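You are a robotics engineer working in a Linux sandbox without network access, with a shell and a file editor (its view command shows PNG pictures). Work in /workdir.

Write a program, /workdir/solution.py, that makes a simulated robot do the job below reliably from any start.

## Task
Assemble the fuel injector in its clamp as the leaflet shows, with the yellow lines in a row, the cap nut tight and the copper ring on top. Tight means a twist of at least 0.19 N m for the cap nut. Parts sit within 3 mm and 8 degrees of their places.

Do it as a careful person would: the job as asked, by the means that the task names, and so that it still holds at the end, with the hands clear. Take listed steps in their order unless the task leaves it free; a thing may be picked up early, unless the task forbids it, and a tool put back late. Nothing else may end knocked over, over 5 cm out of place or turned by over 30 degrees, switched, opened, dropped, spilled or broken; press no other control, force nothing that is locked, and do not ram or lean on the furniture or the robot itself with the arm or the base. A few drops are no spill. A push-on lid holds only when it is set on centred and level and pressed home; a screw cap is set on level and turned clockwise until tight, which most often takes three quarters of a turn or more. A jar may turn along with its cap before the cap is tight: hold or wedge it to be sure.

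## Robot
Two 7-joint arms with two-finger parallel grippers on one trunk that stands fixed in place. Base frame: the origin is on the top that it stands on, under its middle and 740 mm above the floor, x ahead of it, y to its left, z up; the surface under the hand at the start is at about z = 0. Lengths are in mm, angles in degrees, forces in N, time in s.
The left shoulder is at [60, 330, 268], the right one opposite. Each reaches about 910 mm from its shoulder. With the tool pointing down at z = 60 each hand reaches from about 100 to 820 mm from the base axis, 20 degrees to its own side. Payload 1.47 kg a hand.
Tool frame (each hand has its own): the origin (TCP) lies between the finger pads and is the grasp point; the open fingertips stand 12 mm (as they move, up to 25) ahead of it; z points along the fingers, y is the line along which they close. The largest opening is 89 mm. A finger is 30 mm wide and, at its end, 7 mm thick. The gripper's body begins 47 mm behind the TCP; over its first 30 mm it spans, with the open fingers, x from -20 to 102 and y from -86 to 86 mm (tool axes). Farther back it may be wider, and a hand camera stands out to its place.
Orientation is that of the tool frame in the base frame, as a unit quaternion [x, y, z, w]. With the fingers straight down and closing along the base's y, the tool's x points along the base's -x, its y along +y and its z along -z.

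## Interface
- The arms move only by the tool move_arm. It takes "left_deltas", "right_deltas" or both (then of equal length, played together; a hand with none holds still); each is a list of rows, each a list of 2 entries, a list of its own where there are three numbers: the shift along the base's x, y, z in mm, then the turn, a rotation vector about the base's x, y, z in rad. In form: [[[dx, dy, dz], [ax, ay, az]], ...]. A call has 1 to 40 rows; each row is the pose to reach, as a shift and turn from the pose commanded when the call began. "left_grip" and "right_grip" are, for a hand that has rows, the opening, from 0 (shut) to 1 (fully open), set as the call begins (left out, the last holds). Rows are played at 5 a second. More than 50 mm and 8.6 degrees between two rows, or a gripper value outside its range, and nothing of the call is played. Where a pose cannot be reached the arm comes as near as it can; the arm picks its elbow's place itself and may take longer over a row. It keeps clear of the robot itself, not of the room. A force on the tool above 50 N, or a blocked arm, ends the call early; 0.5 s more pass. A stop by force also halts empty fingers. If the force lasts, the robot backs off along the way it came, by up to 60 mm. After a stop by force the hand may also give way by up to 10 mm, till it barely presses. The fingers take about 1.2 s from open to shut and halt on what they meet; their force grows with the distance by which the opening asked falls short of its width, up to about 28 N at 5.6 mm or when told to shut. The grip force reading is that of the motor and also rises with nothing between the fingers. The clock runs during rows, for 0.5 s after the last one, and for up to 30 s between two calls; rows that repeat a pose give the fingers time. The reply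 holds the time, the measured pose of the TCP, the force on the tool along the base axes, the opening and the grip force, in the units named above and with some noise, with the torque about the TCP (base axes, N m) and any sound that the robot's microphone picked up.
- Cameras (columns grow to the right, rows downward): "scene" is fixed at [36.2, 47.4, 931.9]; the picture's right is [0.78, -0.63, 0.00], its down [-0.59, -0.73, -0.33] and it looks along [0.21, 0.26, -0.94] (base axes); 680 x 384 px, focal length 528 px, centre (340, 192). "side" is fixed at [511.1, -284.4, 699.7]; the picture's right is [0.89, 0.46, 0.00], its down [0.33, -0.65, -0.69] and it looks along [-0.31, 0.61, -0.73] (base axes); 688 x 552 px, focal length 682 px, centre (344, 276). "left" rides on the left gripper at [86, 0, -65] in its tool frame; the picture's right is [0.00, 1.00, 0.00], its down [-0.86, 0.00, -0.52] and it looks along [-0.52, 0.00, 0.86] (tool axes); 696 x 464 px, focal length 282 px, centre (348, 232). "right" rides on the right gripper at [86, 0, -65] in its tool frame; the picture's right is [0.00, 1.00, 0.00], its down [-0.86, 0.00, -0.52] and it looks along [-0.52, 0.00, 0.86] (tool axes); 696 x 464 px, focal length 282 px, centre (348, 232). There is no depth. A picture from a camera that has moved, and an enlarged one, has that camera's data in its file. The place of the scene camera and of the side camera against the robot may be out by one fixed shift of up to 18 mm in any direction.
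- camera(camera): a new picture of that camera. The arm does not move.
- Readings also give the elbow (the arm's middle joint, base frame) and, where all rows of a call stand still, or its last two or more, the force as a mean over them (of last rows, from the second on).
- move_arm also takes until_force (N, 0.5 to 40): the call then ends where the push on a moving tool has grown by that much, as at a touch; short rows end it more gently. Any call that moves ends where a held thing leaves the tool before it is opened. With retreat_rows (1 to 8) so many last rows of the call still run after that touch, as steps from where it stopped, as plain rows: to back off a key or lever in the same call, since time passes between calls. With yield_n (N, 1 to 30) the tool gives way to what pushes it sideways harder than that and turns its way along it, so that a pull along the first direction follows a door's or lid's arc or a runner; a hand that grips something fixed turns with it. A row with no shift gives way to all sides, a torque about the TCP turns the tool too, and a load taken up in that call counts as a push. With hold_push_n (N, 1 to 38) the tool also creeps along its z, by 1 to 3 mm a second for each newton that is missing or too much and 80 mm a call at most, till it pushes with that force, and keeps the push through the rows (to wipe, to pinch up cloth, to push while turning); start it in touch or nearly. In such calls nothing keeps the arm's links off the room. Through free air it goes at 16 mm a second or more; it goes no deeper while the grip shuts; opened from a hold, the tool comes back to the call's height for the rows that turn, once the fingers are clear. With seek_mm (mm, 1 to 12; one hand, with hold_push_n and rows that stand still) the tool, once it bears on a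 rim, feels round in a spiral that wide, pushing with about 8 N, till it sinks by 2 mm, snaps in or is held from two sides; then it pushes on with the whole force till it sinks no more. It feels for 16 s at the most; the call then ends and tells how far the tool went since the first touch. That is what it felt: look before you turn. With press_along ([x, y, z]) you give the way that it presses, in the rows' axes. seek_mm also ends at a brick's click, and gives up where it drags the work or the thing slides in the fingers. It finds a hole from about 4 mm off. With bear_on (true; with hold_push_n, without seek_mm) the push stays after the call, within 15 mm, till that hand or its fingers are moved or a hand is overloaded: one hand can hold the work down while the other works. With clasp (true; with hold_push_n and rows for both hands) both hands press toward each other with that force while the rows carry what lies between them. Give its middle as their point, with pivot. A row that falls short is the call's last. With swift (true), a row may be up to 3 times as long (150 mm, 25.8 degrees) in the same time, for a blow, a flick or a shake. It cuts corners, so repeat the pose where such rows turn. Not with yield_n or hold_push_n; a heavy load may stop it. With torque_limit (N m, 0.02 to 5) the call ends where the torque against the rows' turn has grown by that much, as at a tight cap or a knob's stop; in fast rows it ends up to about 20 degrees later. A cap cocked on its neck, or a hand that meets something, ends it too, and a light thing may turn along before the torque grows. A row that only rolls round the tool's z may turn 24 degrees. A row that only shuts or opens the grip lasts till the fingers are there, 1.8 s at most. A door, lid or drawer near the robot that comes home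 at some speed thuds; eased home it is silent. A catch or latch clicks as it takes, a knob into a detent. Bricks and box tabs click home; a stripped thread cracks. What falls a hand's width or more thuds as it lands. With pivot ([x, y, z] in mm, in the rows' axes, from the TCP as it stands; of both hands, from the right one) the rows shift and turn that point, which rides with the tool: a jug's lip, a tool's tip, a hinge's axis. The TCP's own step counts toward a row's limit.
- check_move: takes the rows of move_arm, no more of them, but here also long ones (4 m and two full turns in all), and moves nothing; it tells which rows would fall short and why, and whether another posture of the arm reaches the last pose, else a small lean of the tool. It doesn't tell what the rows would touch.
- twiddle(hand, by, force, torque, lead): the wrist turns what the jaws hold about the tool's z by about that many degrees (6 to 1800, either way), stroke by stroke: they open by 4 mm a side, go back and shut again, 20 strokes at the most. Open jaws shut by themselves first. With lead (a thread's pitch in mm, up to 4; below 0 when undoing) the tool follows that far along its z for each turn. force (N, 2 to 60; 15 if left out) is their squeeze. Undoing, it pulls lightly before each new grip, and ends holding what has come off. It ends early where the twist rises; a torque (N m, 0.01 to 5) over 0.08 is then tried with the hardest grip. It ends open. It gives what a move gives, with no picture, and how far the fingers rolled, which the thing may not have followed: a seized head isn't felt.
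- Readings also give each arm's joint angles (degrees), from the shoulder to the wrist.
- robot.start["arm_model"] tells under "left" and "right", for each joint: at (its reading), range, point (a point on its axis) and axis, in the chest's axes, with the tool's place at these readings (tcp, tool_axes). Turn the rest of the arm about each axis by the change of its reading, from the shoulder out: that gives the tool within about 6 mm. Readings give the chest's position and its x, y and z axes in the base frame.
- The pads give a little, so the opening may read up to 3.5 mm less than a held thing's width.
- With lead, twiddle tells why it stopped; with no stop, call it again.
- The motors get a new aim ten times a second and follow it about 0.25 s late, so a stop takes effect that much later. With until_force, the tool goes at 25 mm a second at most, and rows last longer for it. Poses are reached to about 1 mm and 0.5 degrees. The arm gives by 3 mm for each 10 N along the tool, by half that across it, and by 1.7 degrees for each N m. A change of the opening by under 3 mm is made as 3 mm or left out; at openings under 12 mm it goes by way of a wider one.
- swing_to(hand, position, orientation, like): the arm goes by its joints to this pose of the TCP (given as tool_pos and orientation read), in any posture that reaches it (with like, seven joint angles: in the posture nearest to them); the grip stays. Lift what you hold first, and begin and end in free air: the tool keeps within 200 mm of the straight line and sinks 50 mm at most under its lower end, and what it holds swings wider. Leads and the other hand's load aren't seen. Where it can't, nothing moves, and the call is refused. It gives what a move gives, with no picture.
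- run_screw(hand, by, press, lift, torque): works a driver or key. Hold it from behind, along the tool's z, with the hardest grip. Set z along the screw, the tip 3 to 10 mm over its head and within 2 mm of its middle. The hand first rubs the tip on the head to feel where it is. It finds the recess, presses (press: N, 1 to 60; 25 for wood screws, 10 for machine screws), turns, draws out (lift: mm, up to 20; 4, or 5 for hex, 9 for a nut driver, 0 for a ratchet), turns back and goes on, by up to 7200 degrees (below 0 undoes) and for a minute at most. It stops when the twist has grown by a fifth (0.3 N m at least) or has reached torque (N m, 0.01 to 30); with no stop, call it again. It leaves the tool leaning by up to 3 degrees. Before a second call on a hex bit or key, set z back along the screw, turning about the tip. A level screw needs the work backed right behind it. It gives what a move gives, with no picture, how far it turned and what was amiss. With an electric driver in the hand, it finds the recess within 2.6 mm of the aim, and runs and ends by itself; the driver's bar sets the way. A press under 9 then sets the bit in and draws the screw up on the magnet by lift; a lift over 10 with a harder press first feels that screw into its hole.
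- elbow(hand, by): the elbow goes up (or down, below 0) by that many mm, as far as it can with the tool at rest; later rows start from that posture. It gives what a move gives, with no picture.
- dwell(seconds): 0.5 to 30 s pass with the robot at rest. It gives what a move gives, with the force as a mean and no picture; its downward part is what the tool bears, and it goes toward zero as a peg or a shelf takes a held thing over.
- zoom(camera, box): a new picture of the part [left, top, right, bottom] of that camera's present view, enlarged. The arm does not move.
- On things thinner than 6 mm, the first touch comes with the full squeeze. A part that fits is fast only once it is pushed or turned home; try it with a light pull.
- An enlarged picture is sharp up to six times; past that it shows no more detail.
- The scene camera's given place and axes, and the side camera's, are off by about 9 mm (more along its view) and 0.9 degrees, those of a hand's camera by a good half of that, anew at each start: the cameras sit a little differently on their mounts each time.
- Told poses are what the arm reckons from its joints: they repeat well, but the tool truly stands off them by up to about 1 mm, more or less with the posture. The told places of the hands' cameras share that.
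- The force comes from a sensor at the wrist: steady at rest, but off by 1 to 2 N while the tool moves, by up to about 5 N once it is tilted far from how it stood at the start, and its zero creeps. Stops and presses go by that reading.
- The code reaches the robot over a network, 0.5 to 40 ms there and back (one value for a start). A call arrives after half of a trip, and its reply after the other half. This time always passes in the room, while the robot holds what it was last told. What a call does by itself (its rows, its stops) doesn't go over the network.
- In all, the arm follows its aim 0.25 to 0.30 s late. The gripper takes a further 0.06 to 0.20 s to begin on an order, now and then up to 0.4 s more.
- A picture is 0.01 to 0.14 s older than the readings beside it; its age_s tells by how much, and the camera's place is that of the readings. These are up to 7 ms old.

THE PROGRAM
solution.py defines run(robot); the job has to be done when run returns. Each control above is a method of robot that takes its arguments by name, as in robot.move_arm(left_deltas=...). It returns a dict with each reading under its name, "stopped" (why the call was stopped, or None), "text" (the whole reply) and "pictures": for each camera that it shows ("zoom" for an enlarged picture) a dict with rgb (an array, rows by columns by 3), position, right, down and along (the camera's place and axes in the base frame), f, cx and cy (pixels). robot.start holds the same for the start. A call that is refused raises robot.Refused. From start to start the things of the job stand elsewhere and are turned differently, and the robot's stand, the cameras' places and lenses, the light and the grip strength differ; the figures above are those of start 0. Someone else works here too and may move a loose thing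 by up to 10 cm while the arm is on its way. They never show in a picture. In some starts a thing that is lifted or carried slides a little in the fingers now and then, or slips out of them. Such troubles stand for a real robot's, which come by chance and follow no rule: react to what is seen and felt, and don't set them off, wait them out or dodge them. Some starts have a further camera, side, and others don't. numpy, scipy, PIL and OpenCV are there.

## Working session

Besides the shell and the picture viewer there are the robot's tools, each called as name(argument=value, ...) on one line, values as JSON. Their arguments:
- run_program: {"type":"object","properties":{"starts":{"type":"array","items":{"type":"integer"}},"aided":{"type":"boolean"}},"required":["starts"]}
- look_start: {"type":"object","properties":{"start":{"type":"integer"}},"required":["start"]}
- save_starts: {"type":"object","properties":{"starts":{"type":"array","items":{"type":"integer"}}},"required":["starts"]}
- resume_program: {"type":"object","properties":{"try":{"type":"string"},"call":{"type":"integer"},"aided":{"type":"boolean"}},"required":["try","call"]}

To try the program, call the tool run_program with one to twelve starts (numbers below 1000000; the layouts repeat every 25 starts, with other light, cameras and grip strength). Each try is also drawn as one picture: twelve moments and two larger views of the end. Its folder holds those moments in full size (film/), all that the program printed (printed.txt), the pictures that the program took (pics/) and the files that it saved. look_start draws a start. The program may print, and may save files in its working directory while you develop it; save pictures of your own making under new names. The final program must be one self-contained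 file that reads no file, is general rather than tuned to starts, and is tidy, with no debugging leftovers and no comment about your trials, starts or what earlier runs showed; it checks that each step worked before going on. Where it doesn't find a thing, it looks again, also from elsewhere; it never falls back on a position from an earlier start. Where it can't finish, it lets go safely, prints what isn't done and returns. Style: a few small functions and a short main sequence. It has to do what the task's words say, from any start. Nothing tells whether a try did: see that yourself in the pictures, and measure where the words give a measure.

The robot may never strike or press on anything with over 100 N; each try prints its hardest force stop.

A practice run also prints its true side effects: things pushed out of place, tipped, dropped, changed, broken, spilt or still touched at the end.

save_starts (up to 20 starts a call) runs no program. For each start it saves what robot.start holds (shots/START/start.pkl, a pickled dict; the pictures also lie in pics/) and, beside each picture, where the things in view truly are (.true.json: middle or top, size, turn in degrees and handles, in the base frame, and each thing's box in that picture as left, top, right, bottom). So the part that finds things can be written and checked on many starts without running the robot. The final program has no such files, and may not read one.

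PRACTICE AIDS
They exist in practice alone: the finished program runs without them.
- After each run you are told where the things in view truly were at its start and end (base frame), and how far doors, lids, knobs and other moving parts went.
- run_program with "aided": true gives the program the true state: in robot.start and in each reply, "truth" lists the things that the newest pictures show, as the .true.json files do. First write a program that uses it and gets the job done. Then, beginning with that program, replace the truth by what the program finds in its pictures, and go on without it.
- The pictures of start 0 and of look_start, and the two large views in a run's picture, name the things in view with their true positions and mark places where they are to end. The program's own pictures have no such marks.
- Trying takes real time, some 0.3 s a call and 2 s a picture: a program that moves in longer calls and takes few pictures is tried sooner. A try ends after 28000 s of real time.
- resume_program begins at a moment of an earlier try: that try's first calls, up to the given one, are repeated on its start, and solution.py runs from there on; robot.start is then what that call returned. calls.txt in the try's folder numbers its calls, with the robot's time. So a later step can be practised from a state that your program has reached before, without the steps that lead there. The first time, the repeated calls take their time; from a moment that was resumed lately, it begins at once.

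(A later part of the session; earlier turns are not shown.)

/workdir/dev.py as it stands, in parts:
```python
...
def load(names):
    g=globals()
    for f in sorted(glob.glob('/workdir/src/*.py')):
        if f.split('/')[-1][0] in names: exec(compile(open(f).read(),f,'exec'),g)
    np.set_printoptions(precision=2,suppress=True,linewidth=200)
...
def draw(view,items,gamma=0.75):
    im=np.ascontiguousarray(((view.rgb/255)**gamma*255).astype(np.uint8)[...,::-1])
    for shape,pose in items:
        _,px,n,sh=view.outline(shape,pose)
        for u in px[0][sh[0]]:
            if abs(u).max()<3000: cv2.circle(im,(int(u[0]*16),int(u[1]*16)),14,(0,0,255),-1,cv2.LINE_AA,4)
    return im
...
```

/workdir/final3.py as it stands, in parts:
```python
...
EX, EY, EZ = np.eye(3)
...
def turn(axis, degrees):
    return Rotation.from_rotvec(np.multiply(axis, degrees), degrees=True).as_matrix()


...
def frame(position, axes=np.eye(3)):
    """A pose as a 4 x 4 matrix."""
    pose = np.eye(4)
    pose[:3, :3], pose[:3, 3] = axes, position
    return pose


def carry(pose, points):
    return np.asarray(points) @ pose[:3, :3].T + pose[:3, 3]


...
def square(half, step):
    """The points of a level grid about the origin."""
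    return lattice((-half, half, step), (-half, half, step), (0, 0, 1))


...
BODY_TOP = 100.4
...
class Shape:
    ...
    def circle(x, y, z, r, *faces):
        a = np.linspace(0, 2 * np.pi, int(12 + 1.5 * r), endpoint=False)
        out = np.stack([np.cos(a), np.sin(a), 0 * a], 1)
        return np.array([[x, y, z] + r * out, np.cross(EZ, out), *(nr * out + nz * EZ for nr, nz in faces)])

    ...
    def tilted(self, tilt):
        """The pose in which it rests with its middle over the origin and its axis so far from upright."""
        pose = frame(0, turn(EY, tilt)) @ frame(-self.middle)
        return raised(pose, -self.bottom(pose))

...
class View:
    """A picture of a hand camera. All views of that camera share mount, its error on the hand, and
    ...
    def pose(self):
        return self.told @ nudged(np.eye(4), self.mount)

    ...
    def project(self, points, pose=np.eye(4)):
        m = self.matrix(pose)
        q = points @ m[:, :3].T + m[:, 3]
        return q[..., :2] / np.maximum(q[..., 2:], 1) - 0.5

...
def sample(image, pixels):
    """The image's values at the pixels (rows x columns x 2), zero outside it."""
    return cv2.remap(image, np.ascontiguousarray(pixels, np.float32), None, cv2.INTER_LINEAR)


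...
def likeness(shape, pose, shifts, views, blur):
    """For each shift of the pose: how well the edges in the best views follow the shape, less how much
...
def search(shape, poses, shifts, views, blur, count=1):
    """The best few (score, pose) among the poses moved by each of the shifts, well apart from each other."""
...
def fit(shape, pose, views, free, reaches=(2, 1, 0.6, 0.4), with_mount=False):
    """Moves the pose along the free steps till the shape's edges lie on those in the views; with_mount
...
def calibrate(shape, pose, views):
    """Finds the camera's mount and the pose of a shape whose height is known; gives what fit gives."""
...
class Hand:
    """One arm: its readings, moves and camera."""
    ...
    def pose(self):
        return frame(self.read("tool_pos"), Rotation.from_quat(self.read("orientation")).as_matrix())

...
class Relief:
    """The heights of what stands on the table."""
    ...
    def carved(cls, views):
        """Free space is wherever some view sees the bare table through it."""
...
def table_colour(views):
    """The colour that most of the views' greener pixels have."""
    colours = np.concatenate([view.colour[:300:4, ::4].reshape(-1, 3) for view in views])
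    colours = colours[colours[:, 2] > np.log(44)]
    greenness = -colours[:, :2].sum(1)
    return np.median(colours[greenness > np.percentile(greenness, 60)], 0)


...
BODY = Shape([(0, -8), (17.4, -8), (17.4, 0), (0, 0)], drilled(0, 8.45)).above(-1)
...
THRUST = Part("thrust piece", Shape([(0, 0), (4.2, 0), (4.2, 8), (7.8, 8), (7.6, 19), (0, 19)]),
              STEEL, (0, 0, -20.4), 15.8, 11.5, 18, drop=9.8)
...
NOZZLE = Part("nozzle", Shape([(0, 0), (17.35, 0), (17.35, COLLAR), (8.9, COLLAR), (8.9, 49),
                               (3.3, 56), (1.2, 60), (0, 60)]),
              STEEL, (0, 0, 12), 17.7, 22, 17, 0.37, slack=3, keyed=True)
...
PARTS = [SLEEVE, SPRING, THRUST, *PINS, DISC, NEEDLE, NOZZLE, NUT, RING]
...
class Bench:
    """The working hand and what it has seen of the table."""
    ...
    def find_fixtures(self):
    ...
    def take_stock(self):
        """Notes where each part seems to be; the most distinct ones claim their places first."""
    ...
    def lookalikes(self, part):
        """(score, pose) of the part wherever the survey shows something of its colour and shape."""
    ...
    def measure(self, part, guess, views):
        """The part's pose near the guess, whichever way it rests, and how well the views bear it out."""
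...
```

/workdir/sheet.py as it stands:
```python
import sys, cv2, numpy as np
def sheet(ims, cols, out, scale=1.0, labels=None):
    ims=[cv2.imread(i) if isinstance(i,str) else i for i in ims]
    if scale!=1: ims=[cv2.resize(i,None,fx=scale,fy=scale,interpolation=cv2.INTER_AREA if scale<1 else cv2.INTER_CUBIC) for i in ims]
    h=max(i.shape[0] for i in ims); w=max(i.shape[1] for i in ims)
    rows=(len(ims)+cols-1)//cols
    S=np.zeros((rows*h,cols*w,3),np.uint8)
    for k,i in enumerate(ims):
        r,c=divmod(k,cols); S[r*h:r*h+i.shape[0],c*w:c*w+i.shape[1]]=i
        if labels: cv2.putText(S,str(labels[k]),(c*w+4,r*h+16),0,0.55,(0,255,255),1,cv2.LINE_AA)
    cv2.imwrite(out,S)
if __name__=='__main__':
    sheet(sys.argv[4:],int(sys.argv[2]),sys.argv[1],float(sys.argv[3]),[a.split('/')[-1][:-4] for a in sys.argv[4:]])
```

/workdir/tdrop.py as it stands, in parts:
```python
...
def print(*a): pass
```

View /workdir/runs/061_start3019/film.png

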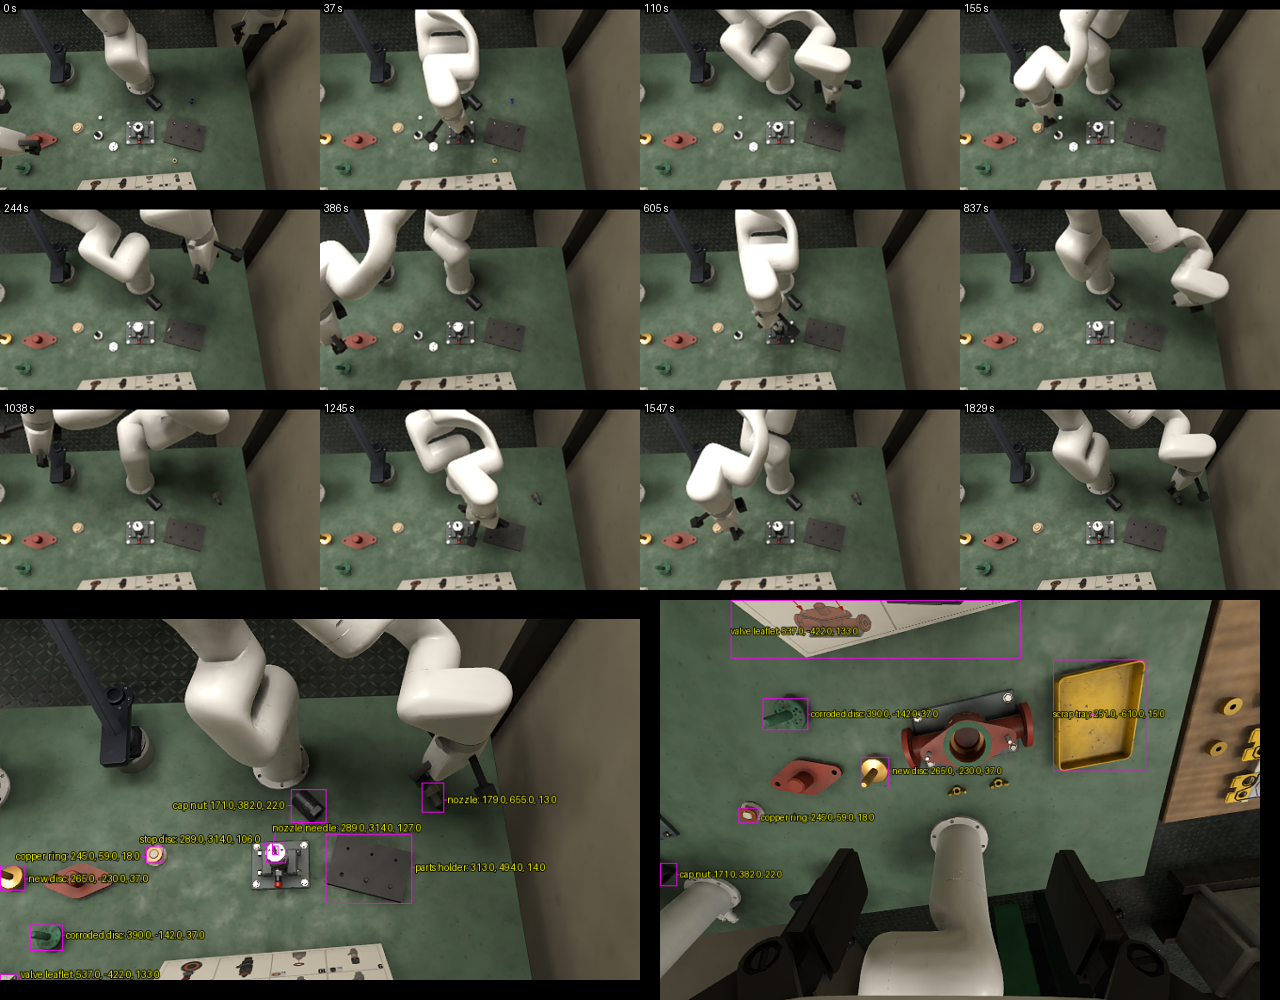

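```bash
cd /workdir; ls runs/061_start3019 | head; ls runs/061_start3019/pics | wc -l; head -c 600 runs/061_start3019/calls.txt; grep -n "left the tool" runs/061_start3019/calls.txt | cut -c1-250; cat devhook.py; cat dev.py; cat tres2.py; cat mk
```

```text
calls.txt
film
film.png
pics
printed.txt
solution.py
406
1 0.8 s move_arm
2 4.3 s swing_to
3 6.4 s swing_to
4 7.9 s swing_to
5 8.7 s move_arm
6 8.7 s camera
7 9.8 s move_arm
8 11.6 s swing_to
9 12.6 s swing_to
10 15.9 s move_arm
11 15.9 s camera
12 17.7 s swing_to
13 18.4 s move_arm
14 18.4 s camera
15 20.1 s swing_to
16 20.8 s move_arm
17 20.9 s camera
18 22.5 s swing_to
19 23.3 s move_arm
20 23.3 s camera
21 25.0 s swing_to
22 25.8 s move_arm
23 25.8 s camera
24 27.5 s swing_to
25 28.2 s move_arm
26 28.3 s camera
27 32.1 s swing_to
28 33.8 s swing_to
29 34.5 s move_arm
30 34.5 s zoom
31 36.6 s swing_to
32 37.4 s swing_to
33 38.2 s move_arm
34 38.2import pickle, time
np.set_printoptions(precision=1,suppress=True,linewidth=200)
LOG=open('log.txt','w'); TRUTH={}; SC={}; NKEEP=[0]; T0=time.time()
import builtins
def say(*a): builtins.print(*[round(float(x),2) if isinstance(x,(float,np.floating)) else x for x in a],file=LOG,flush=True)
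def keep(tag,views,**more):
    NKEEP[0]+=1
    pickle.dump(dict(views=[dict(jpg=cv2.imencode('.jpg',v.rgb.astype(np.uint8),[cv2.IMWRITE_JPEG_QUALITY,98,cv2.IMWRITE_JPEG_SAMPLING_FACTOR,cv2.IMWRITE_JPEG_SAMPLING_FACTOR_444])[1],position=v.told[:3,3],right=v.told[:3,0],down=v.told[:3,1],along=v.told[:3,2],f=v.lens[0,0],cx=v.lens[0,2],cy=v.lens[1,2]) for v in views],mount=views[0].mount.copy(),table=views[0].table.copy(),truth=dict(TRUTH),**more),open(f'k{NKEEP[0]:03d}_{tag.replace(" ","-")}.pkl','wb'))
def note_truth(reply):
    L=reply.get('truth') or []
    for n in {t['name'] for t in L}: TRUTH[n]=[t for t in L if t['name']==n]
def true(n): return 'T'+';'.join('%d %d %d t%d y%d'%(*t['centre'],t['tilt'],t['yaw']) for t in TRUTH.get(n,[])) if TRUTH else ''
class Spy:
    def __init__(s,r): s.r=r; s.n=0; s.w=None; note_truth(r.start)
    def watch(s,hand,part,held): s.w=[hand,part,carry(held,part.shape.middle),held,0]
    def slid(s,r):
        if not s.w or not len(s.w[0].load) or not r.get('truth') or 'left_tool_pos' not in r: return
        P=frame(r['left_tool_pos'],Rotation.from_quat(r['left_orientation']).as_matrix())
        L=[(carry(np.linalg.inv(P),t['centre']),t['tilt']) for t in r['truth'] if t['name']==s.w[1].name]
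        if not L: return
        c,t=min(L,key=lambda l:np.linalg.norm(l[0])); e=np.degrees(np.arccos(abs((P@s.w[3])[2,2]).clip(0,1))); dt=min(t,180-t)-e
        if np.abs(c-s.w[2]).max()>1.9 or abs(dt-s.w[4])>3: say('   SLID',s.n,s.w[1].name,c-s.w[2],'tilt',round(dt),'z',P[2,3]); s.w[2]=c; s.w[4]=dt
    def __getattr__(s,k):
        a=getattr(s.r,k)
        if k in('start','Refused'): return a
        def call(**kw):
            r=a(**kw); s.n+=1; note_truth(r); s.slid(r)
            for key in r:
                if 'sound' in key or 'heard' in key: say('   SOUND',s.n,r[key])
            for key in r:
                if key.startswith('hardest press') and r[key]!=SC.get('hp'): SC['hp']=r[key]; say('   STOP PRESS',s.n,r[key])
            if r.get('stopped') and 'as much as was asked' not in r['stopped']: say('   STOP',s.n,k,r['stopped'][:130])
            return r
        return call
def restore(robot,d,xy,index):
    import glob,json
    from PIL import Image
    S=pickle.load(open('/workdir/shots/%d/start.pkl'%(int(d.split('start')[1])%25),'rb')); robot.start.setdefault('arm_model',S['arm_model']); robot.start.setdefault('chest position',S['chest position'])
    b=Bench(Hand(robot,'left')); h=b.hand
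    def V(p):
        j=json.load(open(p)); j['rgb']=np.array(Image.open(p[:-4]+'png').convert('RGB')); return View(j,h.mount,h.table)
    b.first_views=[V(p) for p in sorted(glob.glob(f'/workdir/runs/{d}/pics/*_left.json'))[1:8]]; h.table[:]=table_colour(b.first_views)
    b.body,s=calibrate(BODY,frame([*xy,BODY_TOP]),[V(p) for p in sorted(glob.glob(f'/workdir/runs/{d}/pics/*_zoom.json'))[:5]]); say('restored',s)
    b.mounted=PARTS[:index]
    return b
import glob, pickle, json, sys, time
def load(names):
    g=globals()
    for f in sorted(glob.glob('/workdir/src/*.py')):
        if f.split('/')[-1][0] in names: exec(compile(open(f).read(),f,'exec'),g)
    np.set_printoptions(precision=2,suppress=True,linewidth=200)
from sheet import sheet
def truth(s):
    T={}
    for c in ('scene','left','right','side'):
        try: L=json.load(open(f'/workdir/shots/{s%25}/pics/000_{c}.true.json'))['things']
        except FileNotFoundError: continue
        for t in L: T[(t['name'],tuple(t['centre']))]=t
    return list(T.values())
def draw(view,items,gamma=0.75):
    im=np.ascontiguousarray(((view.rgb/255)**gamma*255).astype(np.uint8)[...,::-1])
    for shape,pose in items:
        _,px,n,sh=view.outline(shape,pose)
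        for u in px[0][sh[0]]:
            if abs(u).max()<3000: cv2.circle(im,(int(u[0]*16),int(u[1]*16)),14,(0,0,255),-1,cv2.LINE_AA,4)
    return im
def kept(path,mount=None):
    d=pickle.load(open(path,'rb')); m=d['mount'].copy() if mount is None else mount
    for v in d['views']: v['rgb']=cv2.imdecode(v['jpg'],1)
    tb=d['table'] if 'table' in d else TABLE
    d['views']=[View(v,m,tb) for v in d['views']]
    if 'survey' in path: tb[:]=table_colour(d['views'])
    return d
import numpy; TABLE=numpy.zeros(3); SC={}
def say(*a): pass
def keep(*a,**k): pass
def true(n): pass
def datasets(pat='runs/02[456]_*'):
    for d in sorted(glob.glob(pat),key=lambda d:int(d.split('start')[1])):
        s=int(d.split('start')[1]); m=pickle.load(open(sorted(glob.glob(d+'/k*body.pkl'))[-1],'rb'))['mount']
        L=open(d+'/log.txt').read().split('body [')[1].replace(']',' ').split(); B=frame([float(x) for x in L[:3]],turn(EZ,float(L[3])))
        yield s,d,m,B
def true_pose(t):
    h={'spacer sleeve':13,'spring':31,'cap nut':60}.get(t['name'],t['size'][2])
    A=turn(EZ,t['yaw']-90)@(turn(EY,90) if t['tilt']>45 else np.eye(3))
    return frame(np.array(t['centre'])-A[:,2]*h/2,A)
def run(robot):
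    robot=Spy(robot); S=pickle.load(open('/workdir/shots/24/start.pkl','rb')); robot.start.setdefault('arm_model',S['arm_model']); robot.start.setdefault('chest position',S['chest position'])
    b=Bench(Hand(robot,'left')); b.mounted=PARTS[:5]; b.survey(); B=b.body
    for pin,d in zip(PINS,([2.5,.5,0],[-2.5,1,0])):
        b.body=B@frame(d); set_upright(b,pin)
    b.body=B
    for part in PARTS[5:8]: say('RESULT',persist(b,part))
#!/bin/bash
cd /workdir; for f in src/*.py devhook.py $1; do cat $f; echo; echo; done > solution.py; python -c "import solution"; rm -f log.txt
```

```bash
cd /workdir && python - <<'E'
import glob,json,numpy as np
fs=sorted(glob.glob('runs/061_start3019/pics/*.json'),key=lambda p:int(p.split('/')[-1].split('_')[0]))
print(json.load(open(fs[-1])))
for p in fs[-125:]:
    j=json.load(open(p)); P=np.array(j['position']); 
    if 'zoom' in p:
        w,h=696,464
        d=np.array(j['along'])+ (w/2-j['cx'])/j['f']*np.array(j['right'])+(h/2-j['cy'])/j['f']*np.array(j['down'])
        print(p.split('/')[-1][:-5],P.round(),(P+d*(15-P[2])/d[2]).round()[:2],end=' | ')
    else: print(p.split('/')[-1][:3],end=' ')
E
cat sheet.py
```

```text
{'position': [245.4, 680.2, 209.2], 'right': [0.4394, -0.8983, -0.0029], 'down': [-0.7689, -0.3778, 0.5158], 'along': [-0.4645, -0.2244, -0.8567], 'f': 1016.0, 'cx': 324.6, 'cy': 359.7, 'age_s': 0.025}
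539_zoom [354. 372. 306.] [229. 252.] | 543 548 551 554 558 561 564 567_zoom [351. 131. 208.] [317. 210.] | 572_zoom [401. 243. 208.] [322. 209.] | 579_zoom [348. 131. 162.] [316. 213.] | 594_zoom [346. 250. 306.] [228. 373.] | 598_zoom [353. 372. 306.] [229. 252.] | 602 607 610 613 616 619 622 626_zoom [399.  84. 193.] [371. 158.] | 630_zoom [455. 192. 193.] [381. 165.] | 637_zoom [410. 128. 162.] [373. 158.] | 662_zoom [141. 733. 194.] [178. 663.] | 666_zoom [256. 692. 194.] [186. 655.] | 672_zoom [346. 250. 307.] [227. 373.] | 676_zoom [353. 373. 306.] [229. 251.] | 681 686 689 692 695 698 701 706_zoom [257. 691. 193.] [186. 654.] | 710_zoom [141. 732. 193.] [178. 662.] | 714_zoom [350. 384. 256.] [286. 316.] | 718_zoom [348. 262. 257.] [281. 326.] | 722_zoom [241. 686. 209.] [166. 643.] | 726_zoom [124. 723. 209.] [167. 648.] | 732_zoom [ 80. -85. 246.] [ 26. -26.] | 748_zoom [346. 250. 307.] [229. 373.] | 752_zoom [353. 372. 307.] [229. 252.] | 756 761 764 767 770 774 777 782_zoom [256. 691. 193.] [186. 654.] | 786_zoom [141. 732. 193.] [178. 662.] | 789_zoom [130. 720. 208.] [171. 644.] | 793_zoom [246. 680. 209.] [170. 639.] | 826_zoom [353. 372. 307.] [230. 254.] | 830_zoom [346. 250. 307.] [229. 373.] | 834 840 843 846 849 852 855 859_zoom [256. 691. 193.] [187. 654.] | 863_zoom [141. 732. 193.] [178. 662.] | 866_zoom [125. 723. 209.] [166. 648.] | 870_zoom [240. 686. 209.] [166. 643.] | 875_zoom [342. 262. 256.] [275. 326.] | 880_zoom [240. 400. 256.] [289. 320.] | 909_zoom [345. 250. 307.] [229. 372.] | 913_zoom [353. 372. 306.] [230. 253.] | 917 920 923 927 930 933 936 941_zoom [256. 691. 193.] [186. 654.] | 945_zoom [141. 732. 193.] [178. 662.] | 978_zoom [346. 250. 306.] [228. 373.] | 982_zoom [354. 371. 307.] [228. 254.] | 986 991 994 997 100 100 100 1011_zoom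 [256. 691. 194.] [187. 654.] | 1015_zoom [141. 732. 193.] [178. 662.] | 1019_zoom [350. 384. 256.] [286. 316.] | 1023_zoom [348. 262. 256.] [280. 325.] | 1027_zoom [241. 685. 208.] [166. 643.] | 1031_zoom [125. 723. 209.] [167. 648.] | 1036_zoom [ 79. -84. 241.] [ 26. -26.] | 1053_zoom [346. 250. 307.] [229. 373.] | 1057_zoom [353. 371. 306.] [229. 254.] | 106 106 106 107 107 107 107 1084_zoom [256. 690. 193.] [187. 654.] | 1088_zoom [141. 732. 192.] [178. 662.] | 1091_zoom [130. 720. 209.] [170. 644.] | 1095_zoom [246. 680. 209.] [170. 639.] | 1128_zoom [353. 372. 307.] [230. 253.] | 1132_zoom [346. 250. 307.] [227. 374.] | 113 114 114 114 115 115 115 1161_zoom [256. 691. 193.] [186. 654.] | 1165_zoom [141. 732. 192.] [178. 662.] | 1169_zoom [352. 384. 256.] [287. 316.] | 1173_zoom [350. 262. 256.] [282. 326.] | 1193_zoom [ 79. -85. 247.] [ 26. -26.] | 1198_zoom [129. 720. 209.] [171. 643.] | 1202_zoom [245. 680. 209.] [170. 639.] | import sys, cv2, numpy as np
def sheet(ims, cols, out, scale=1.0, labels=None):
    ims=[cv2.imread(i) if isinstance(i,str) else i for i in ims]
    if scale!=1: ims=[cv2.resize(i,None,fx=scale,fy=scale,interpolation=cv2.INTER_AREA if scale<1 else cv2.INTER_CUBIC) for i in ims]
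    h=max(i.shape[0] for i in ims); w=max(i.shape[1] for i in ims)
    rows=(len(ims)+cols-1)//cols
    S=np.zeros((rows*h,cols*w,3),np.uint8)
    for k,i in enumerate(ims):
        r,c=divmod(k,cols); S[r*h:r*h+i.shape[0],c*w:c*w+i.shape[1]]=i
        if labels: cv2.putText(S,str(labels[k]),(c*w+4,r*h+16),0,0.55,(0,255,255),1,cv2.LINE_AA)
    cv2.imwrite(out,S)
if __name__=='__main__':
    sheet(sys.argv[4:],int(sys.argv[2]),sys.argv[1],float(sys.argv[3]),[a.split('/')[-1][:-4] for a in sys.argv[4:]])
```

```bash
cd /workdir && cat > rp.py <<'E'
# offline replay helpers for unaided runs
import dev; dev.load('abcdefghij'); from dev import *
from PIL import Image
class R:
    class Refused(Exception): pass
    def __init__(s,n): s.start=pickle.load(open('/workdir/shots/%d/start.pkl'%(n%25),'rb'))
def files(d,kind): return sorted(glob.glob(f'/workdir/runs/{d}/pics/*_{kind}.json'),key=lambda p:int(p.split('/')[-1].split('_')[0]))
def V(b,p):
    j=json.load(open(p)); j['rgb']=np.array(Image.open(p[:-4]+'png').convert('RGB')); return View(j,b.hand.mount,b.hand.table)
def num(p): return int(p.split('/')[-1].split('_')[0])
def Z(b,*ns): return [V(b,p) for p in files(b.d,'zoom') if num(p) in ns]
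def bench(d,xy):
    b=Bench(Hand(R(int(d.split('start')[1])),'left')); h=b.hand; b.d=d
    b.views=[V(b,p) for p in files(d,'left')[1:8]]; h.table[:]=table_colour(b.views)
    b.body,s=calibrate(BODY,frame([*xy,BODY_TOP]),[V(b,p) for p in files(d,'zoom')[:5]]); print('body',s,h.mount)
    b.hull=Relief.carved(b.views); b.find_fixtures(); b.astray=None; b.take_stock(); b.first_views=b.views
    return b
def resurvey(b,n,index):
    b.mounted=PARTS[:index]; b.views=[V(b,p) for p in [p for p in files(b.d,'left') if num(p)>=n][:7]]; b.hand.table[:]=table_colour(b.views)
    b.hull=Relief.carved(b.views); b.find_fixtures(); b.astray=PARTS[index]; b.take_stock()
def zooms(d,lo=0,hi=9999,z=15):
    for p in sorted(files(d,'zoom')+files(d,'left'),key=num):
        if not lo<=num(p)<=hi: continue
        j=json.load(open(p)); P=np.array(j['position'])
        if 'zoom' in p:
            w,h=Image.open(p[:-4]+'png').size
            v=np.array(j['along'])+(w/2-j['cx'])/j['f']*np.array(j['right'])+(h/2-j['cy'])/j['f']*np.array(j['down'])
            print(num(p),'z%d'%P[2],(P+v*(z-P[2])/v[2]).round()[:2].astype(int),end=' | ')
        else: print(num(p),end=' ')
    print()
E
cat > e60.py <<'E'
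from rp import *
b=bench('061_start3019',(289,314)); resurvey(b,681,7)
print([carry(g,NOZZLE.shape.middle).round() for g in b.guesses[NOZZLE]])
ims=[]
for ns in ((662,666),(706,710),(782,786)):
    vs=Z(b,*ns); pose,sc=b.measure(NOZZLE,b.guesses[NOZZLE][0],vs); print(ns,carry(pose,NOZZLE.shape.middle),pose[:3,2],b.fits)
    ims+=[draw(v,[(NOZZLE.shape,pose)]) for v in vs]
sheet(ims,3,'v/a.png',0.6)
E
python e60.py
```

```text
body 0.8636247473705314 [-2.97  6.06  0.48  0.01 -0.22 -0.21]
[array([178., 654.,  14.]), array([288., 146.,  30.]), array([288., 324.,  51.]), array([164., 646.,  30.])]
(662, 666) [179.68 652.84  13.76] [ 0.9   0.35 -0.26] [np.float64(0.36), np.float64(0.17), np.float64(0.15)]
(706, 710) [179.05 653.06  13.76] [ 0.85  0.46 -0.26] [np.float64(0.35), np.float64(0.18), np.float64(0.17)]
(782, 786) [179.5  652.77  13.76] [ 0.85  0.46 -0.26] [np.float64(0.41), np.float64(0.23), np.float64(0.18)]
```

View /workdir/v/a.png

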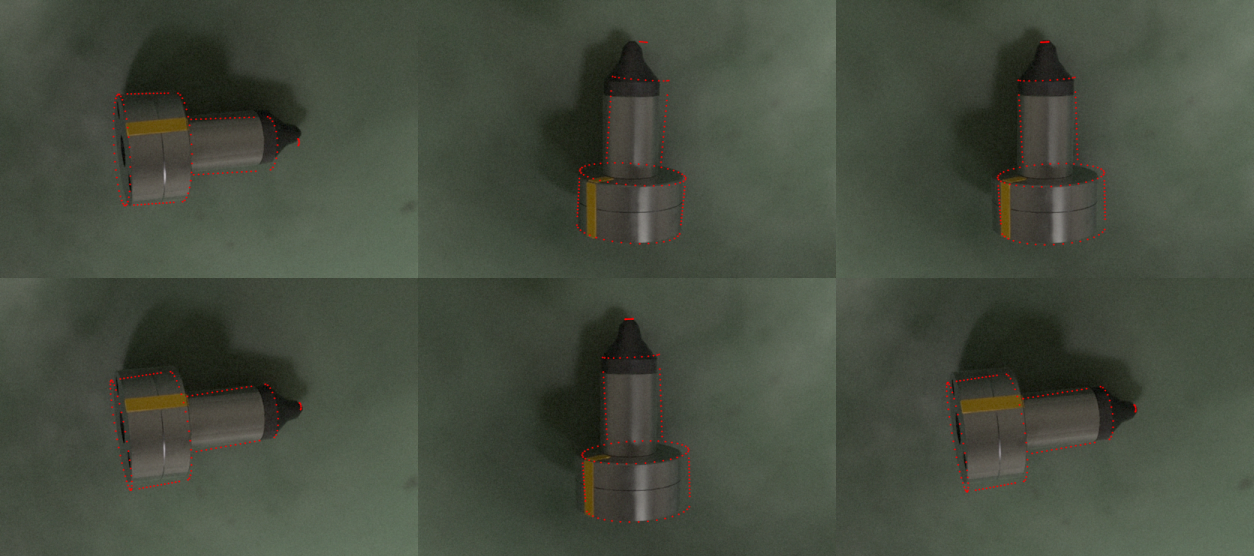

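```bash
cd /workdir && cat > e60.py <<'E'
from rp import *
b=bench('061_start3019',(289,314)); resurvey(b,681,7)
ims=[]; S=NOZZLE.shape
for ns in ((706,710),(782,786),(722,726)):
    vs=Z(b,*ns); 
    poses=[frame([179,655,0],turn(EZ,y))@S.tilted(t) for y in range(10,50,2) for t in (103,105,107)]
    out=[]
    for p in poses:
        out+=search(S,[p],square(4,0.5),vs,0.3)
    out.sort(key=lambda o:-o[0])
    for sc,p in out[:3]:
        q,share=fit(S,p,vs,np.eye(6),(1.2,.7,.4,.4)); print(ns,round(sc,2),carry(q,S.middle),q[:3,2],round(share,2),likeness(S,q,np.zeros((1,3)),vs,0.6), [sample(v.bare,v.project(carry(q,S.core))[None]).mean() for v in vs])
    ims+=[draw(v,[(S,q)]) for v in vs]+[np.uint8(255*np.dstack([vs[0].bare]*3))]
sheet(ims,3,'v/a.png',0.6)
E
python e60.py
```

```text
body 0.8636247473705314 [-2.97  6.06  0.48  0.01 -0.22 -0.21]
(706, 710) 0.2 [178.94 654.57  13.93] [ 0.88  0.41 -0.25] 0.4 [0.23] [np.float32(0.0), np.float32(0.0)]
(706, 710) 0.19 [178.93 654.57  13.95] [ 0.88  0.41 -0.25] 0.41 [0.23] [np.float32(0.0), np.float32(0.0)]
(706, 710) 0.18 [178.92 654.56  13.92] [ 0.88  0.41 -0.25] 0.41 [0.23] [np.float32(0.0), np.float32(0.0)]
(782, 786) 0.19 [179.03 654.64  14.15] [ 0.88  0.4  -0.25] 0.37 [0.22] [np.float32(0.0), np.float32(0.0)]
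(782, 786) 0.17 [179.05 654.55  13.98] [ 0.88  0.41 -0.24] 0.35 [0.22] [np.float32(0.0), np.float32(0.0)]
(782, 786) 0.17 [178.97 654.7   14.07] [ 0.88  0.4  -0.25] 0.35 [0.23] [np.float32(0.0), np.float32(0.0)]
(722, 726) 0.19 [179.12 654.94  14.72] [ 0.88  0.41 -0.26] 0.39 [0.2] [np.float32(0.039794922), np.float32(0.0)]
(722, 726) 0.16 [179.15 654.95  14.75] [ 0.88  0.41 -0.26] 0.4 [0.2] [np.float32(0.0), np.float32(0.0)]
(722, 726) 0.16 [178.86 654.79  13.18] [ 0.88  0.41 -0.23] 0.36 [0.21] [np.float32(0.0), np.float32(0.0)]
```

View /workdir/v/a.png

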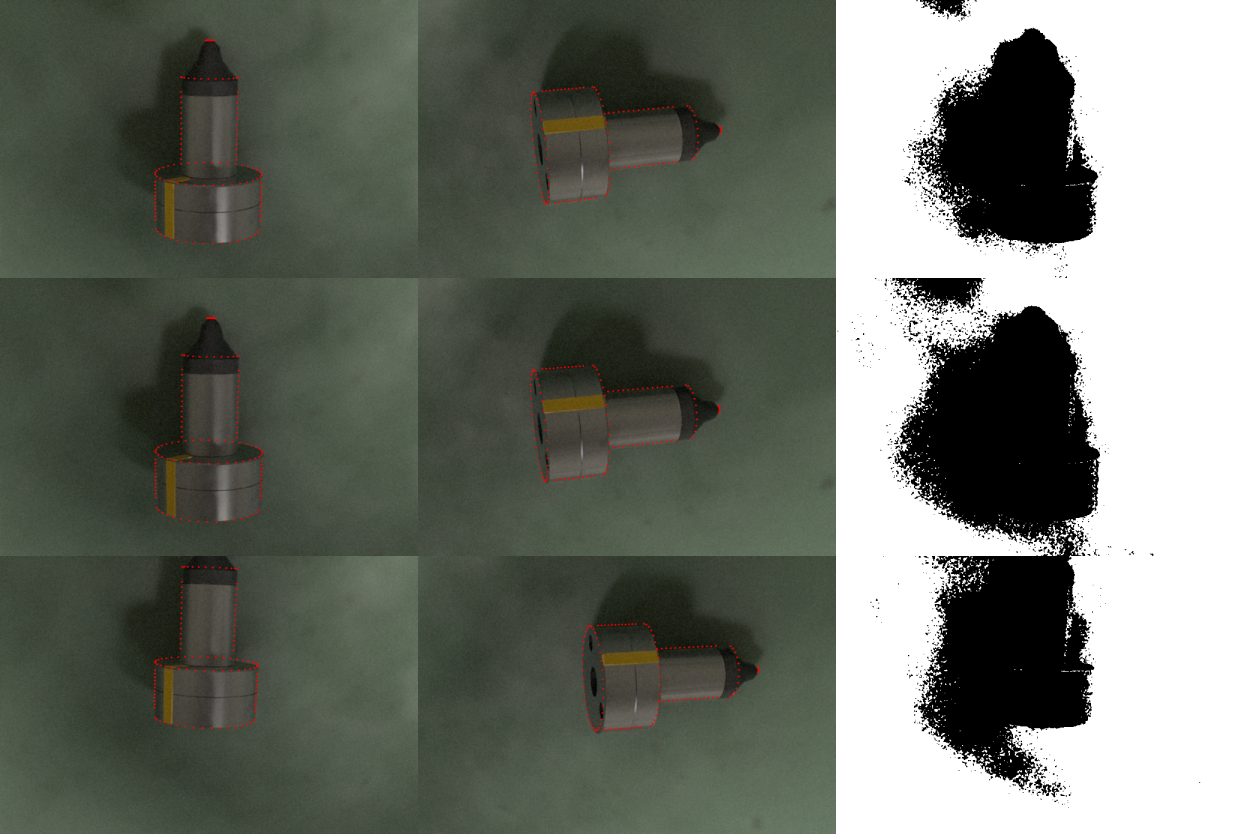

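```bash
cd /workdir && cat > e61.py <<'E'
from rp import *
d='061_start3016'; zooms(d,0,700)
E
python e61.py
```

```text
0 8 15 18 21 25 28 32 37 z254 [417 274] | 41 z253 [370 275] | 46 z255 [350 212] | 49 z314 [360 188] | 54 z313 [390 292] | 58 z186 [502 532] | 63 z185 [496 538] | 69 z115 [500 537] | 86 z234 [398 237] | 90 z194 [520 212] | 94 z194 [522 210] | 101 z133 [524 212] | 117 z234 [396 237] | 121 z204 [323 337] | 125 z204 [327 342] | 131 z297 [-13 274] | 139 z251 [ -8 269] | 145 z203 [104 330] | 149 z203 [107 334] | 155 z277 [-23 365] | 163 z294 [-22 357] | 172 z233 [345 211] | 177 z233 [370 283] | 185 189 192 195 198 202 206 z205 [327 342] | 210 z204 [324 337] | 216 z335 [ -3 272] | 223 z372 [ -9 276] | 229 z291 [-27 232] | 236 z294 [-18 232] | 242 z202 [104 328] | 246 z202 [106 333] | 252 z233 [370 283] | 256 z233 [346 212] | 261 267 270 273 276 279 282 286 z204 [327 342] | 290 z204 [324 337] | 295 z263 [ 19 439] | 299 z282 [ 22 434] | 302 z265 [ 32 491] | 306 z254 [ 28 494] | 314 z248 [-37 159] | 319 z241 [-29 161] | 325 z233 [346 211] | 330 z233 [370 282] | 338 341 344 347 350 353 357 z204 [327 342] | 361 z204 [324 337] | 366 z293 [-18 231] | 373 z290 [-27 231] | 377 z343 [ -8 276] | 383 z316 [ -2 271] | 390 z301 [ 10 440] | 396 z306 [ 19 443] | 403 z233 [371 282] | 408 z233 [345 210] | 413 418 421 424 427 430 433 438 z204 [327 342] | 442 z204 [324 337] | 475 z232 [370 283] | 479 z232 [346 211] | 487 490 494 497 500 503 506 z204 [327 342] | 510 z204 [324 336] | 514 z202 [105 331] | 518 z202 [107 334] | 523 z374 [ -8 276] | 530 z335 [ -2 273] | 539 z188 [515  92] | 543 z188 [515  87] | 549 z121 [516  89] | 569 z233 [345 211] | 573 z232 [370 283] | 586 z198 [280 370] | 590 z198 [283 372] | 596 z135 [279 372] | 631 z253 [325 195] | 635 z254 [359 284] | 638 z198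 [313 413] | 642 z198 [311 411] | 648 z136 [309 411] | 684 z254 [332 215] | 688 z254 [359 306] | 691 z254 [363 294] | 695 z254 [333 205] | 698 z185 [519 262] | 
```

```bash
cd /workdir && cat > e61.py <<'E'
from rp import *
d='061_start3016'; b=bench(d,(393,234))
for p in PARTS: print(p.name,[carry(g,p.shape.middle).round() for g in b.guesses[p]])
b.places={p:g[0] for p,g in b.guesses.items() if p is not THRUST and g}
print([(round(s,2),carry(p,THRUST.shape.middle).round()) for s,p in b.lookalikes(THRUST)])
T=frame([512,90,0]); print(search(THRUST.shape,[T],square(4,1),b.views,0.7))
ims=[]
for v in b.views:
    u=v.project(np.array([512,90,10.])).astype(int); print(u, sample(v.colour,v.project(np.array([[[512,90,18.]]])))-b.hand.table)
    im=draw(v,[]); cv2.circle(im,tuple(int(x) for x in u),20,(0,0,255)); ims.append(im)
sheet(ims[2:]+[draw(Z(b,539)[0],[])],2,'v/a.png',0.9)
E
python e61.py
```

```text
body 0.8940081535134479 [ 2.42 -0.46  6.43 -0.1  -0.37  0.2 ]
spacer sleeve [array([496., 532.,   6.]), array([284., 130.,   8.]), array([270., 104.,   6.]), array([ 86., 282.,  20.])]
spring [array([520., 210.,  16.]), array([254., 110.,   8.]), array([-4., 24., 16.]), array([348., 212.,  26.])]
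thrust piece [array([328., 338.,  26.]), array([-12., 270.,   8.]), array([116., 332.,  24.]), array([-24., 360.,   8.])]
dowel pin [array([283., 370.,  19.])]
dowel pin [array([312., 410.,  19.])]
stop disc [array([516., 258.,   6.]), array([-12., 298.,   6.]), array([24., 26.,  6.]), array([328., 326.,  22.])]
nozzle needle [array([342., 451.,  31.])]
nozzle [array([368., 118.,  30.]), array([-28., 206.,  14.]), array([512., 250.,  14.]), array([332., 402.,  46.])]
cap nut [array([268., 130.,  22.]), array([-36., 366.,  22.]), array([276., 146.,  22.]), array([ -4., 334.,  44.])]
copper ring [array([256.,  14.,  18.]), array([248.,  -2.,   2.]), array([260.,  30.,  18.])]
[(np.float64(0.2), array([-12., 270.,   8.])), (np.float64(0.19), array([-24., 360.,   8.])), (np.float64(0.18), array([-14., 344.,   8.])), (np.float64(0.22), array([328., 338.,  26.])), (np.float64(0.2), array([116., 332.,  24.])), (np.float64(0.1), array([ 88., 378.,  24.]))]
[(np.float64(0.1876726394782721), array([[  1.,   0.,   0., 512.],
       [  0.,   1.,   0.,  92.],
       [  0.,   0.,   1.,   0.],
       [  0.,   0.,   0.,   1.]]))]
[589 501] [[[ 0.14  0.24 -4.65]]]
[665 375] [[[0.22 0.11 0.31]]]
[648 236] [[[0.24 0.12 0.25]]]
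[498  89] [[[0.22 0.14 0.27]]]
[265  66] [[[0.23 0.12 0.36]]]
[ 81 168] [[[0.23 0.1  0.31]]]
[242 189] [[[0.23 0.14 0.41]]]
```

View /workdir/v/a.png

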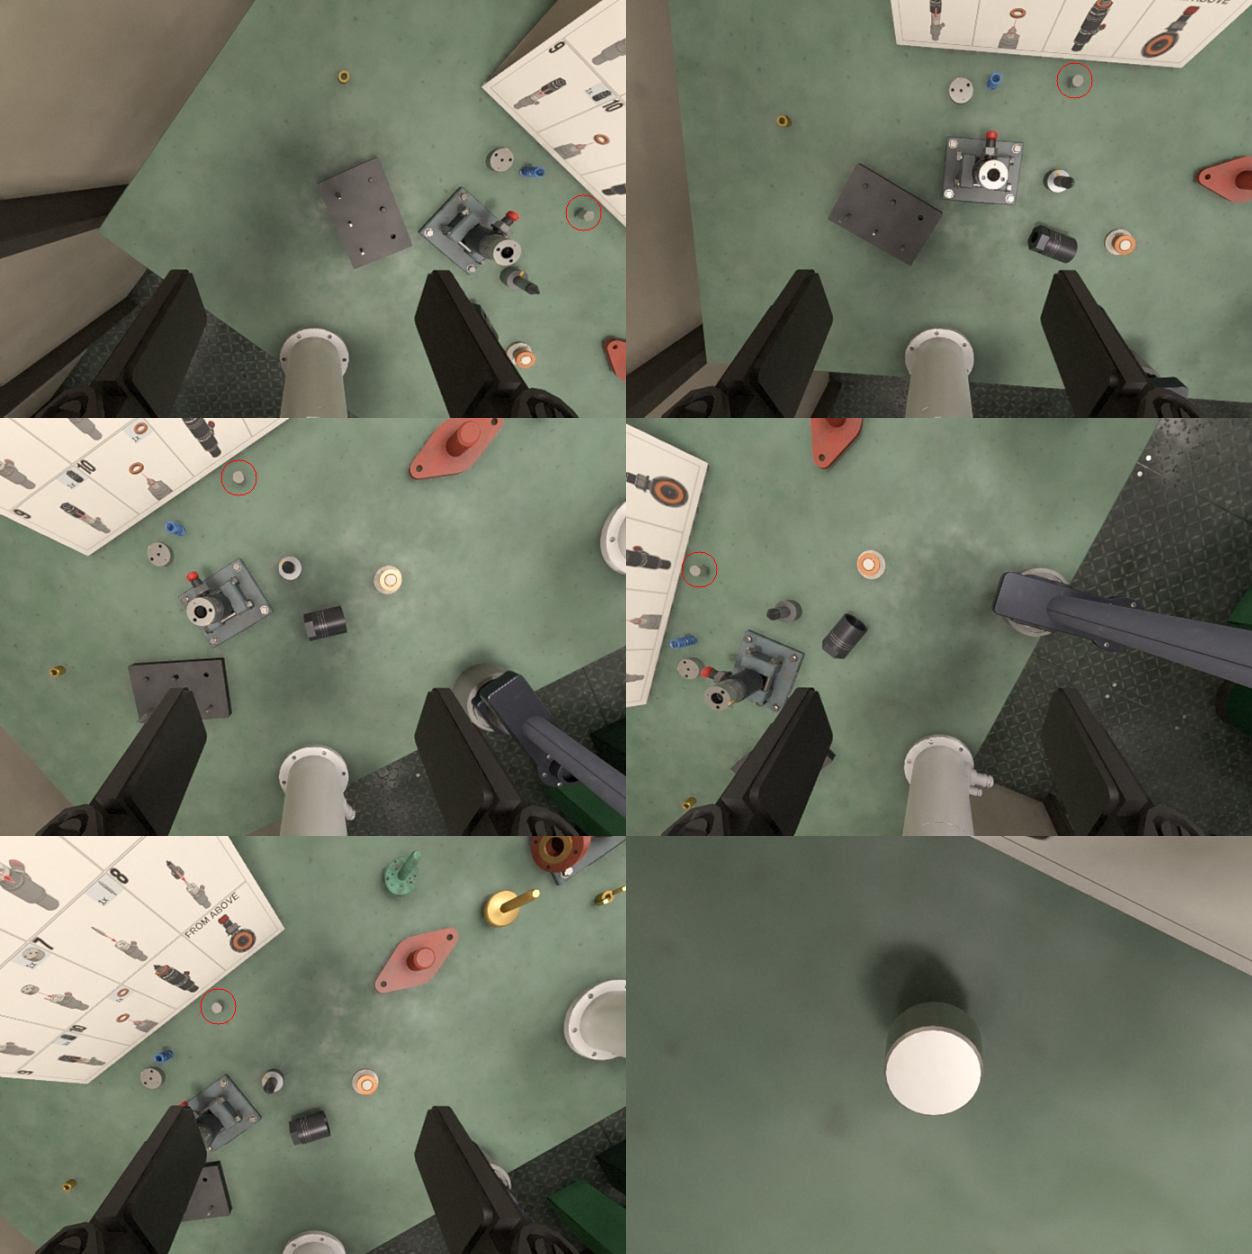

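```bash
cd /workdir && ls runs | cut -c1-3 | uniq -c | tr '\n' ' '; echo; ls runs/*/k*.pkl | sed 's/.*k[0-9]*_//' | sort | uniq -c; cat e38.py; cat par; nproc; free -g | head -2; df -h /workdir | tail -1
```

```text
      1 003       1 004       1 005       1 006       1 007       2 008       1 009       1 010       1 011       1 012       1 013       1 014       1 015       1 016       1 017       1 018       1 019       1 020       1 021       1 022       1 023       2 024      12 025      11 026       1 027       1 028       1 029       1 030       2 031       4 032       1 033       4 034       1 035       4 036       8 037       4 038       4 039       8 040       8 041       6 042       1 043       1 044       6 045       6 046       1 047       1 048       1 049       1 050       7 051       1 052       1 053       1 054       1 055       1 056       1 057       1 058       1 059       6 060       6 061 
    103 body.pkl
    191 cap-nut.pkl
    173 copper-ring.pkl
    477 dowel-pin.pkl
    646 grip.pkl
    475 held.pkl
    734 hover.pkl
    304 nozzle-needle.pkl
    208 nozzle.pkl
    998 set.pkl
    106 spacer-sleeve.pkl
    104 spring.pkl
    107 stop-disc.pkl
    680 survey.pkl
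    174 thrust-piece.pkl
import dev; dev.load('abcdefgh'); from dev import *
np.set_printoptions(precision=1)
class R: start=pickle.load(open('shots/0/start.pkl','rb'))
N={p.name.replace(' ','-'):p for p in PARTS}
for d in sys.argv[1:]:
    pos={};neg={};done=set(); gr=set()
    L=[l for l in open(d+'/log.txt').read().split('\n') if l.startswith('body [')][-1][6:].replace(']',' ').split(); B=frame([float(x) for x in L[:3]],turn(EZ,float(L[3])))
    b=Bench(Hand(R,'left')); b.views=kept(sorted(glob.glob(d+'/k*survey.pkl'))[0])['views']; b.hull=Relief.carved(b.views); b.body=B; b.find_fixtures()
    for f in sorted(glob.glob(d+'/k*.pkl')):
        n=f.split('/')[-1][5:-4]
        if n=='grip': gr.add(PARTS[pickle.load(open(f,'rb'))['part']].name)
        if n not in N or N[n].name not in gr: continue
        k=kept(f); part=N[n]; V=k['views']
        if len(V)<2 or part.name not in k['truth']: continue
        A=sum(np.eye(3)-np.outer(u,u) for u in [unit(v.pose[:3,:3]@np.linalg.inv(v.lens)@[348,232,1]) for v in V]); c=np.linalg.solve(A,sum((np.eye(3)-np.outer(u,u))@v.pose[:3,3] for v in V for u in [unit(v.pose[:3,:3]@np.linalg.inv(v.lens)@[348,232,1])]))
        key=(n,*np.rint(c[:2]/15))
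        if key in done: continue
        done.add(key); t=min(k['truth'][part.name],key=lambda t:np.linalg.norm(t['centre']-c))
        b.astray=part; pose,share=b.measure(part,frame(c*[1,1,0]),V); lk=b.best
        if np.linalg.norm((t['centre']-c)[:2])<14: pos.setdefault(n[-6:],[]).append('%d/%d e%.0f t%d:%d'%(100*share,100*lk,np.linalg.norm(carry(pose,part.shape.middle)-t['centre']),t['tilt'],np.degrees(np.arccos(pose[2,2]))))
        else: neg.setdefault(n[-6:],[]).append('%d/%d'%(100*share,100*lk))
    print(d,'\n +',str(pos).replace("'",''),'\n -',str(neg).replace("'",'').replace(',',''))
#!/bin/bash
export OMP_NUM_THREADS=1 OPENBLAS_NUM_THREADS=1
f=$1; shift; a=(); b=(); i=0; for s in "$@"; do if ((i++%2)); then a+=($s); else b+=($s); fi; done
python $f ${a[@]} > o1.txt 2>&1 & python $f ${b[@]} > o2.txt 2>&1; wait; cat o1.txt o2.txt | sed 's/np.float..//g' | tr -s ' ' | tr -d '()'
2
               total        used        free      shared  buff/cache   available
Mem:               3           0           3           0           0           3
/dev/vda        252G   11G   72G  13% /
```

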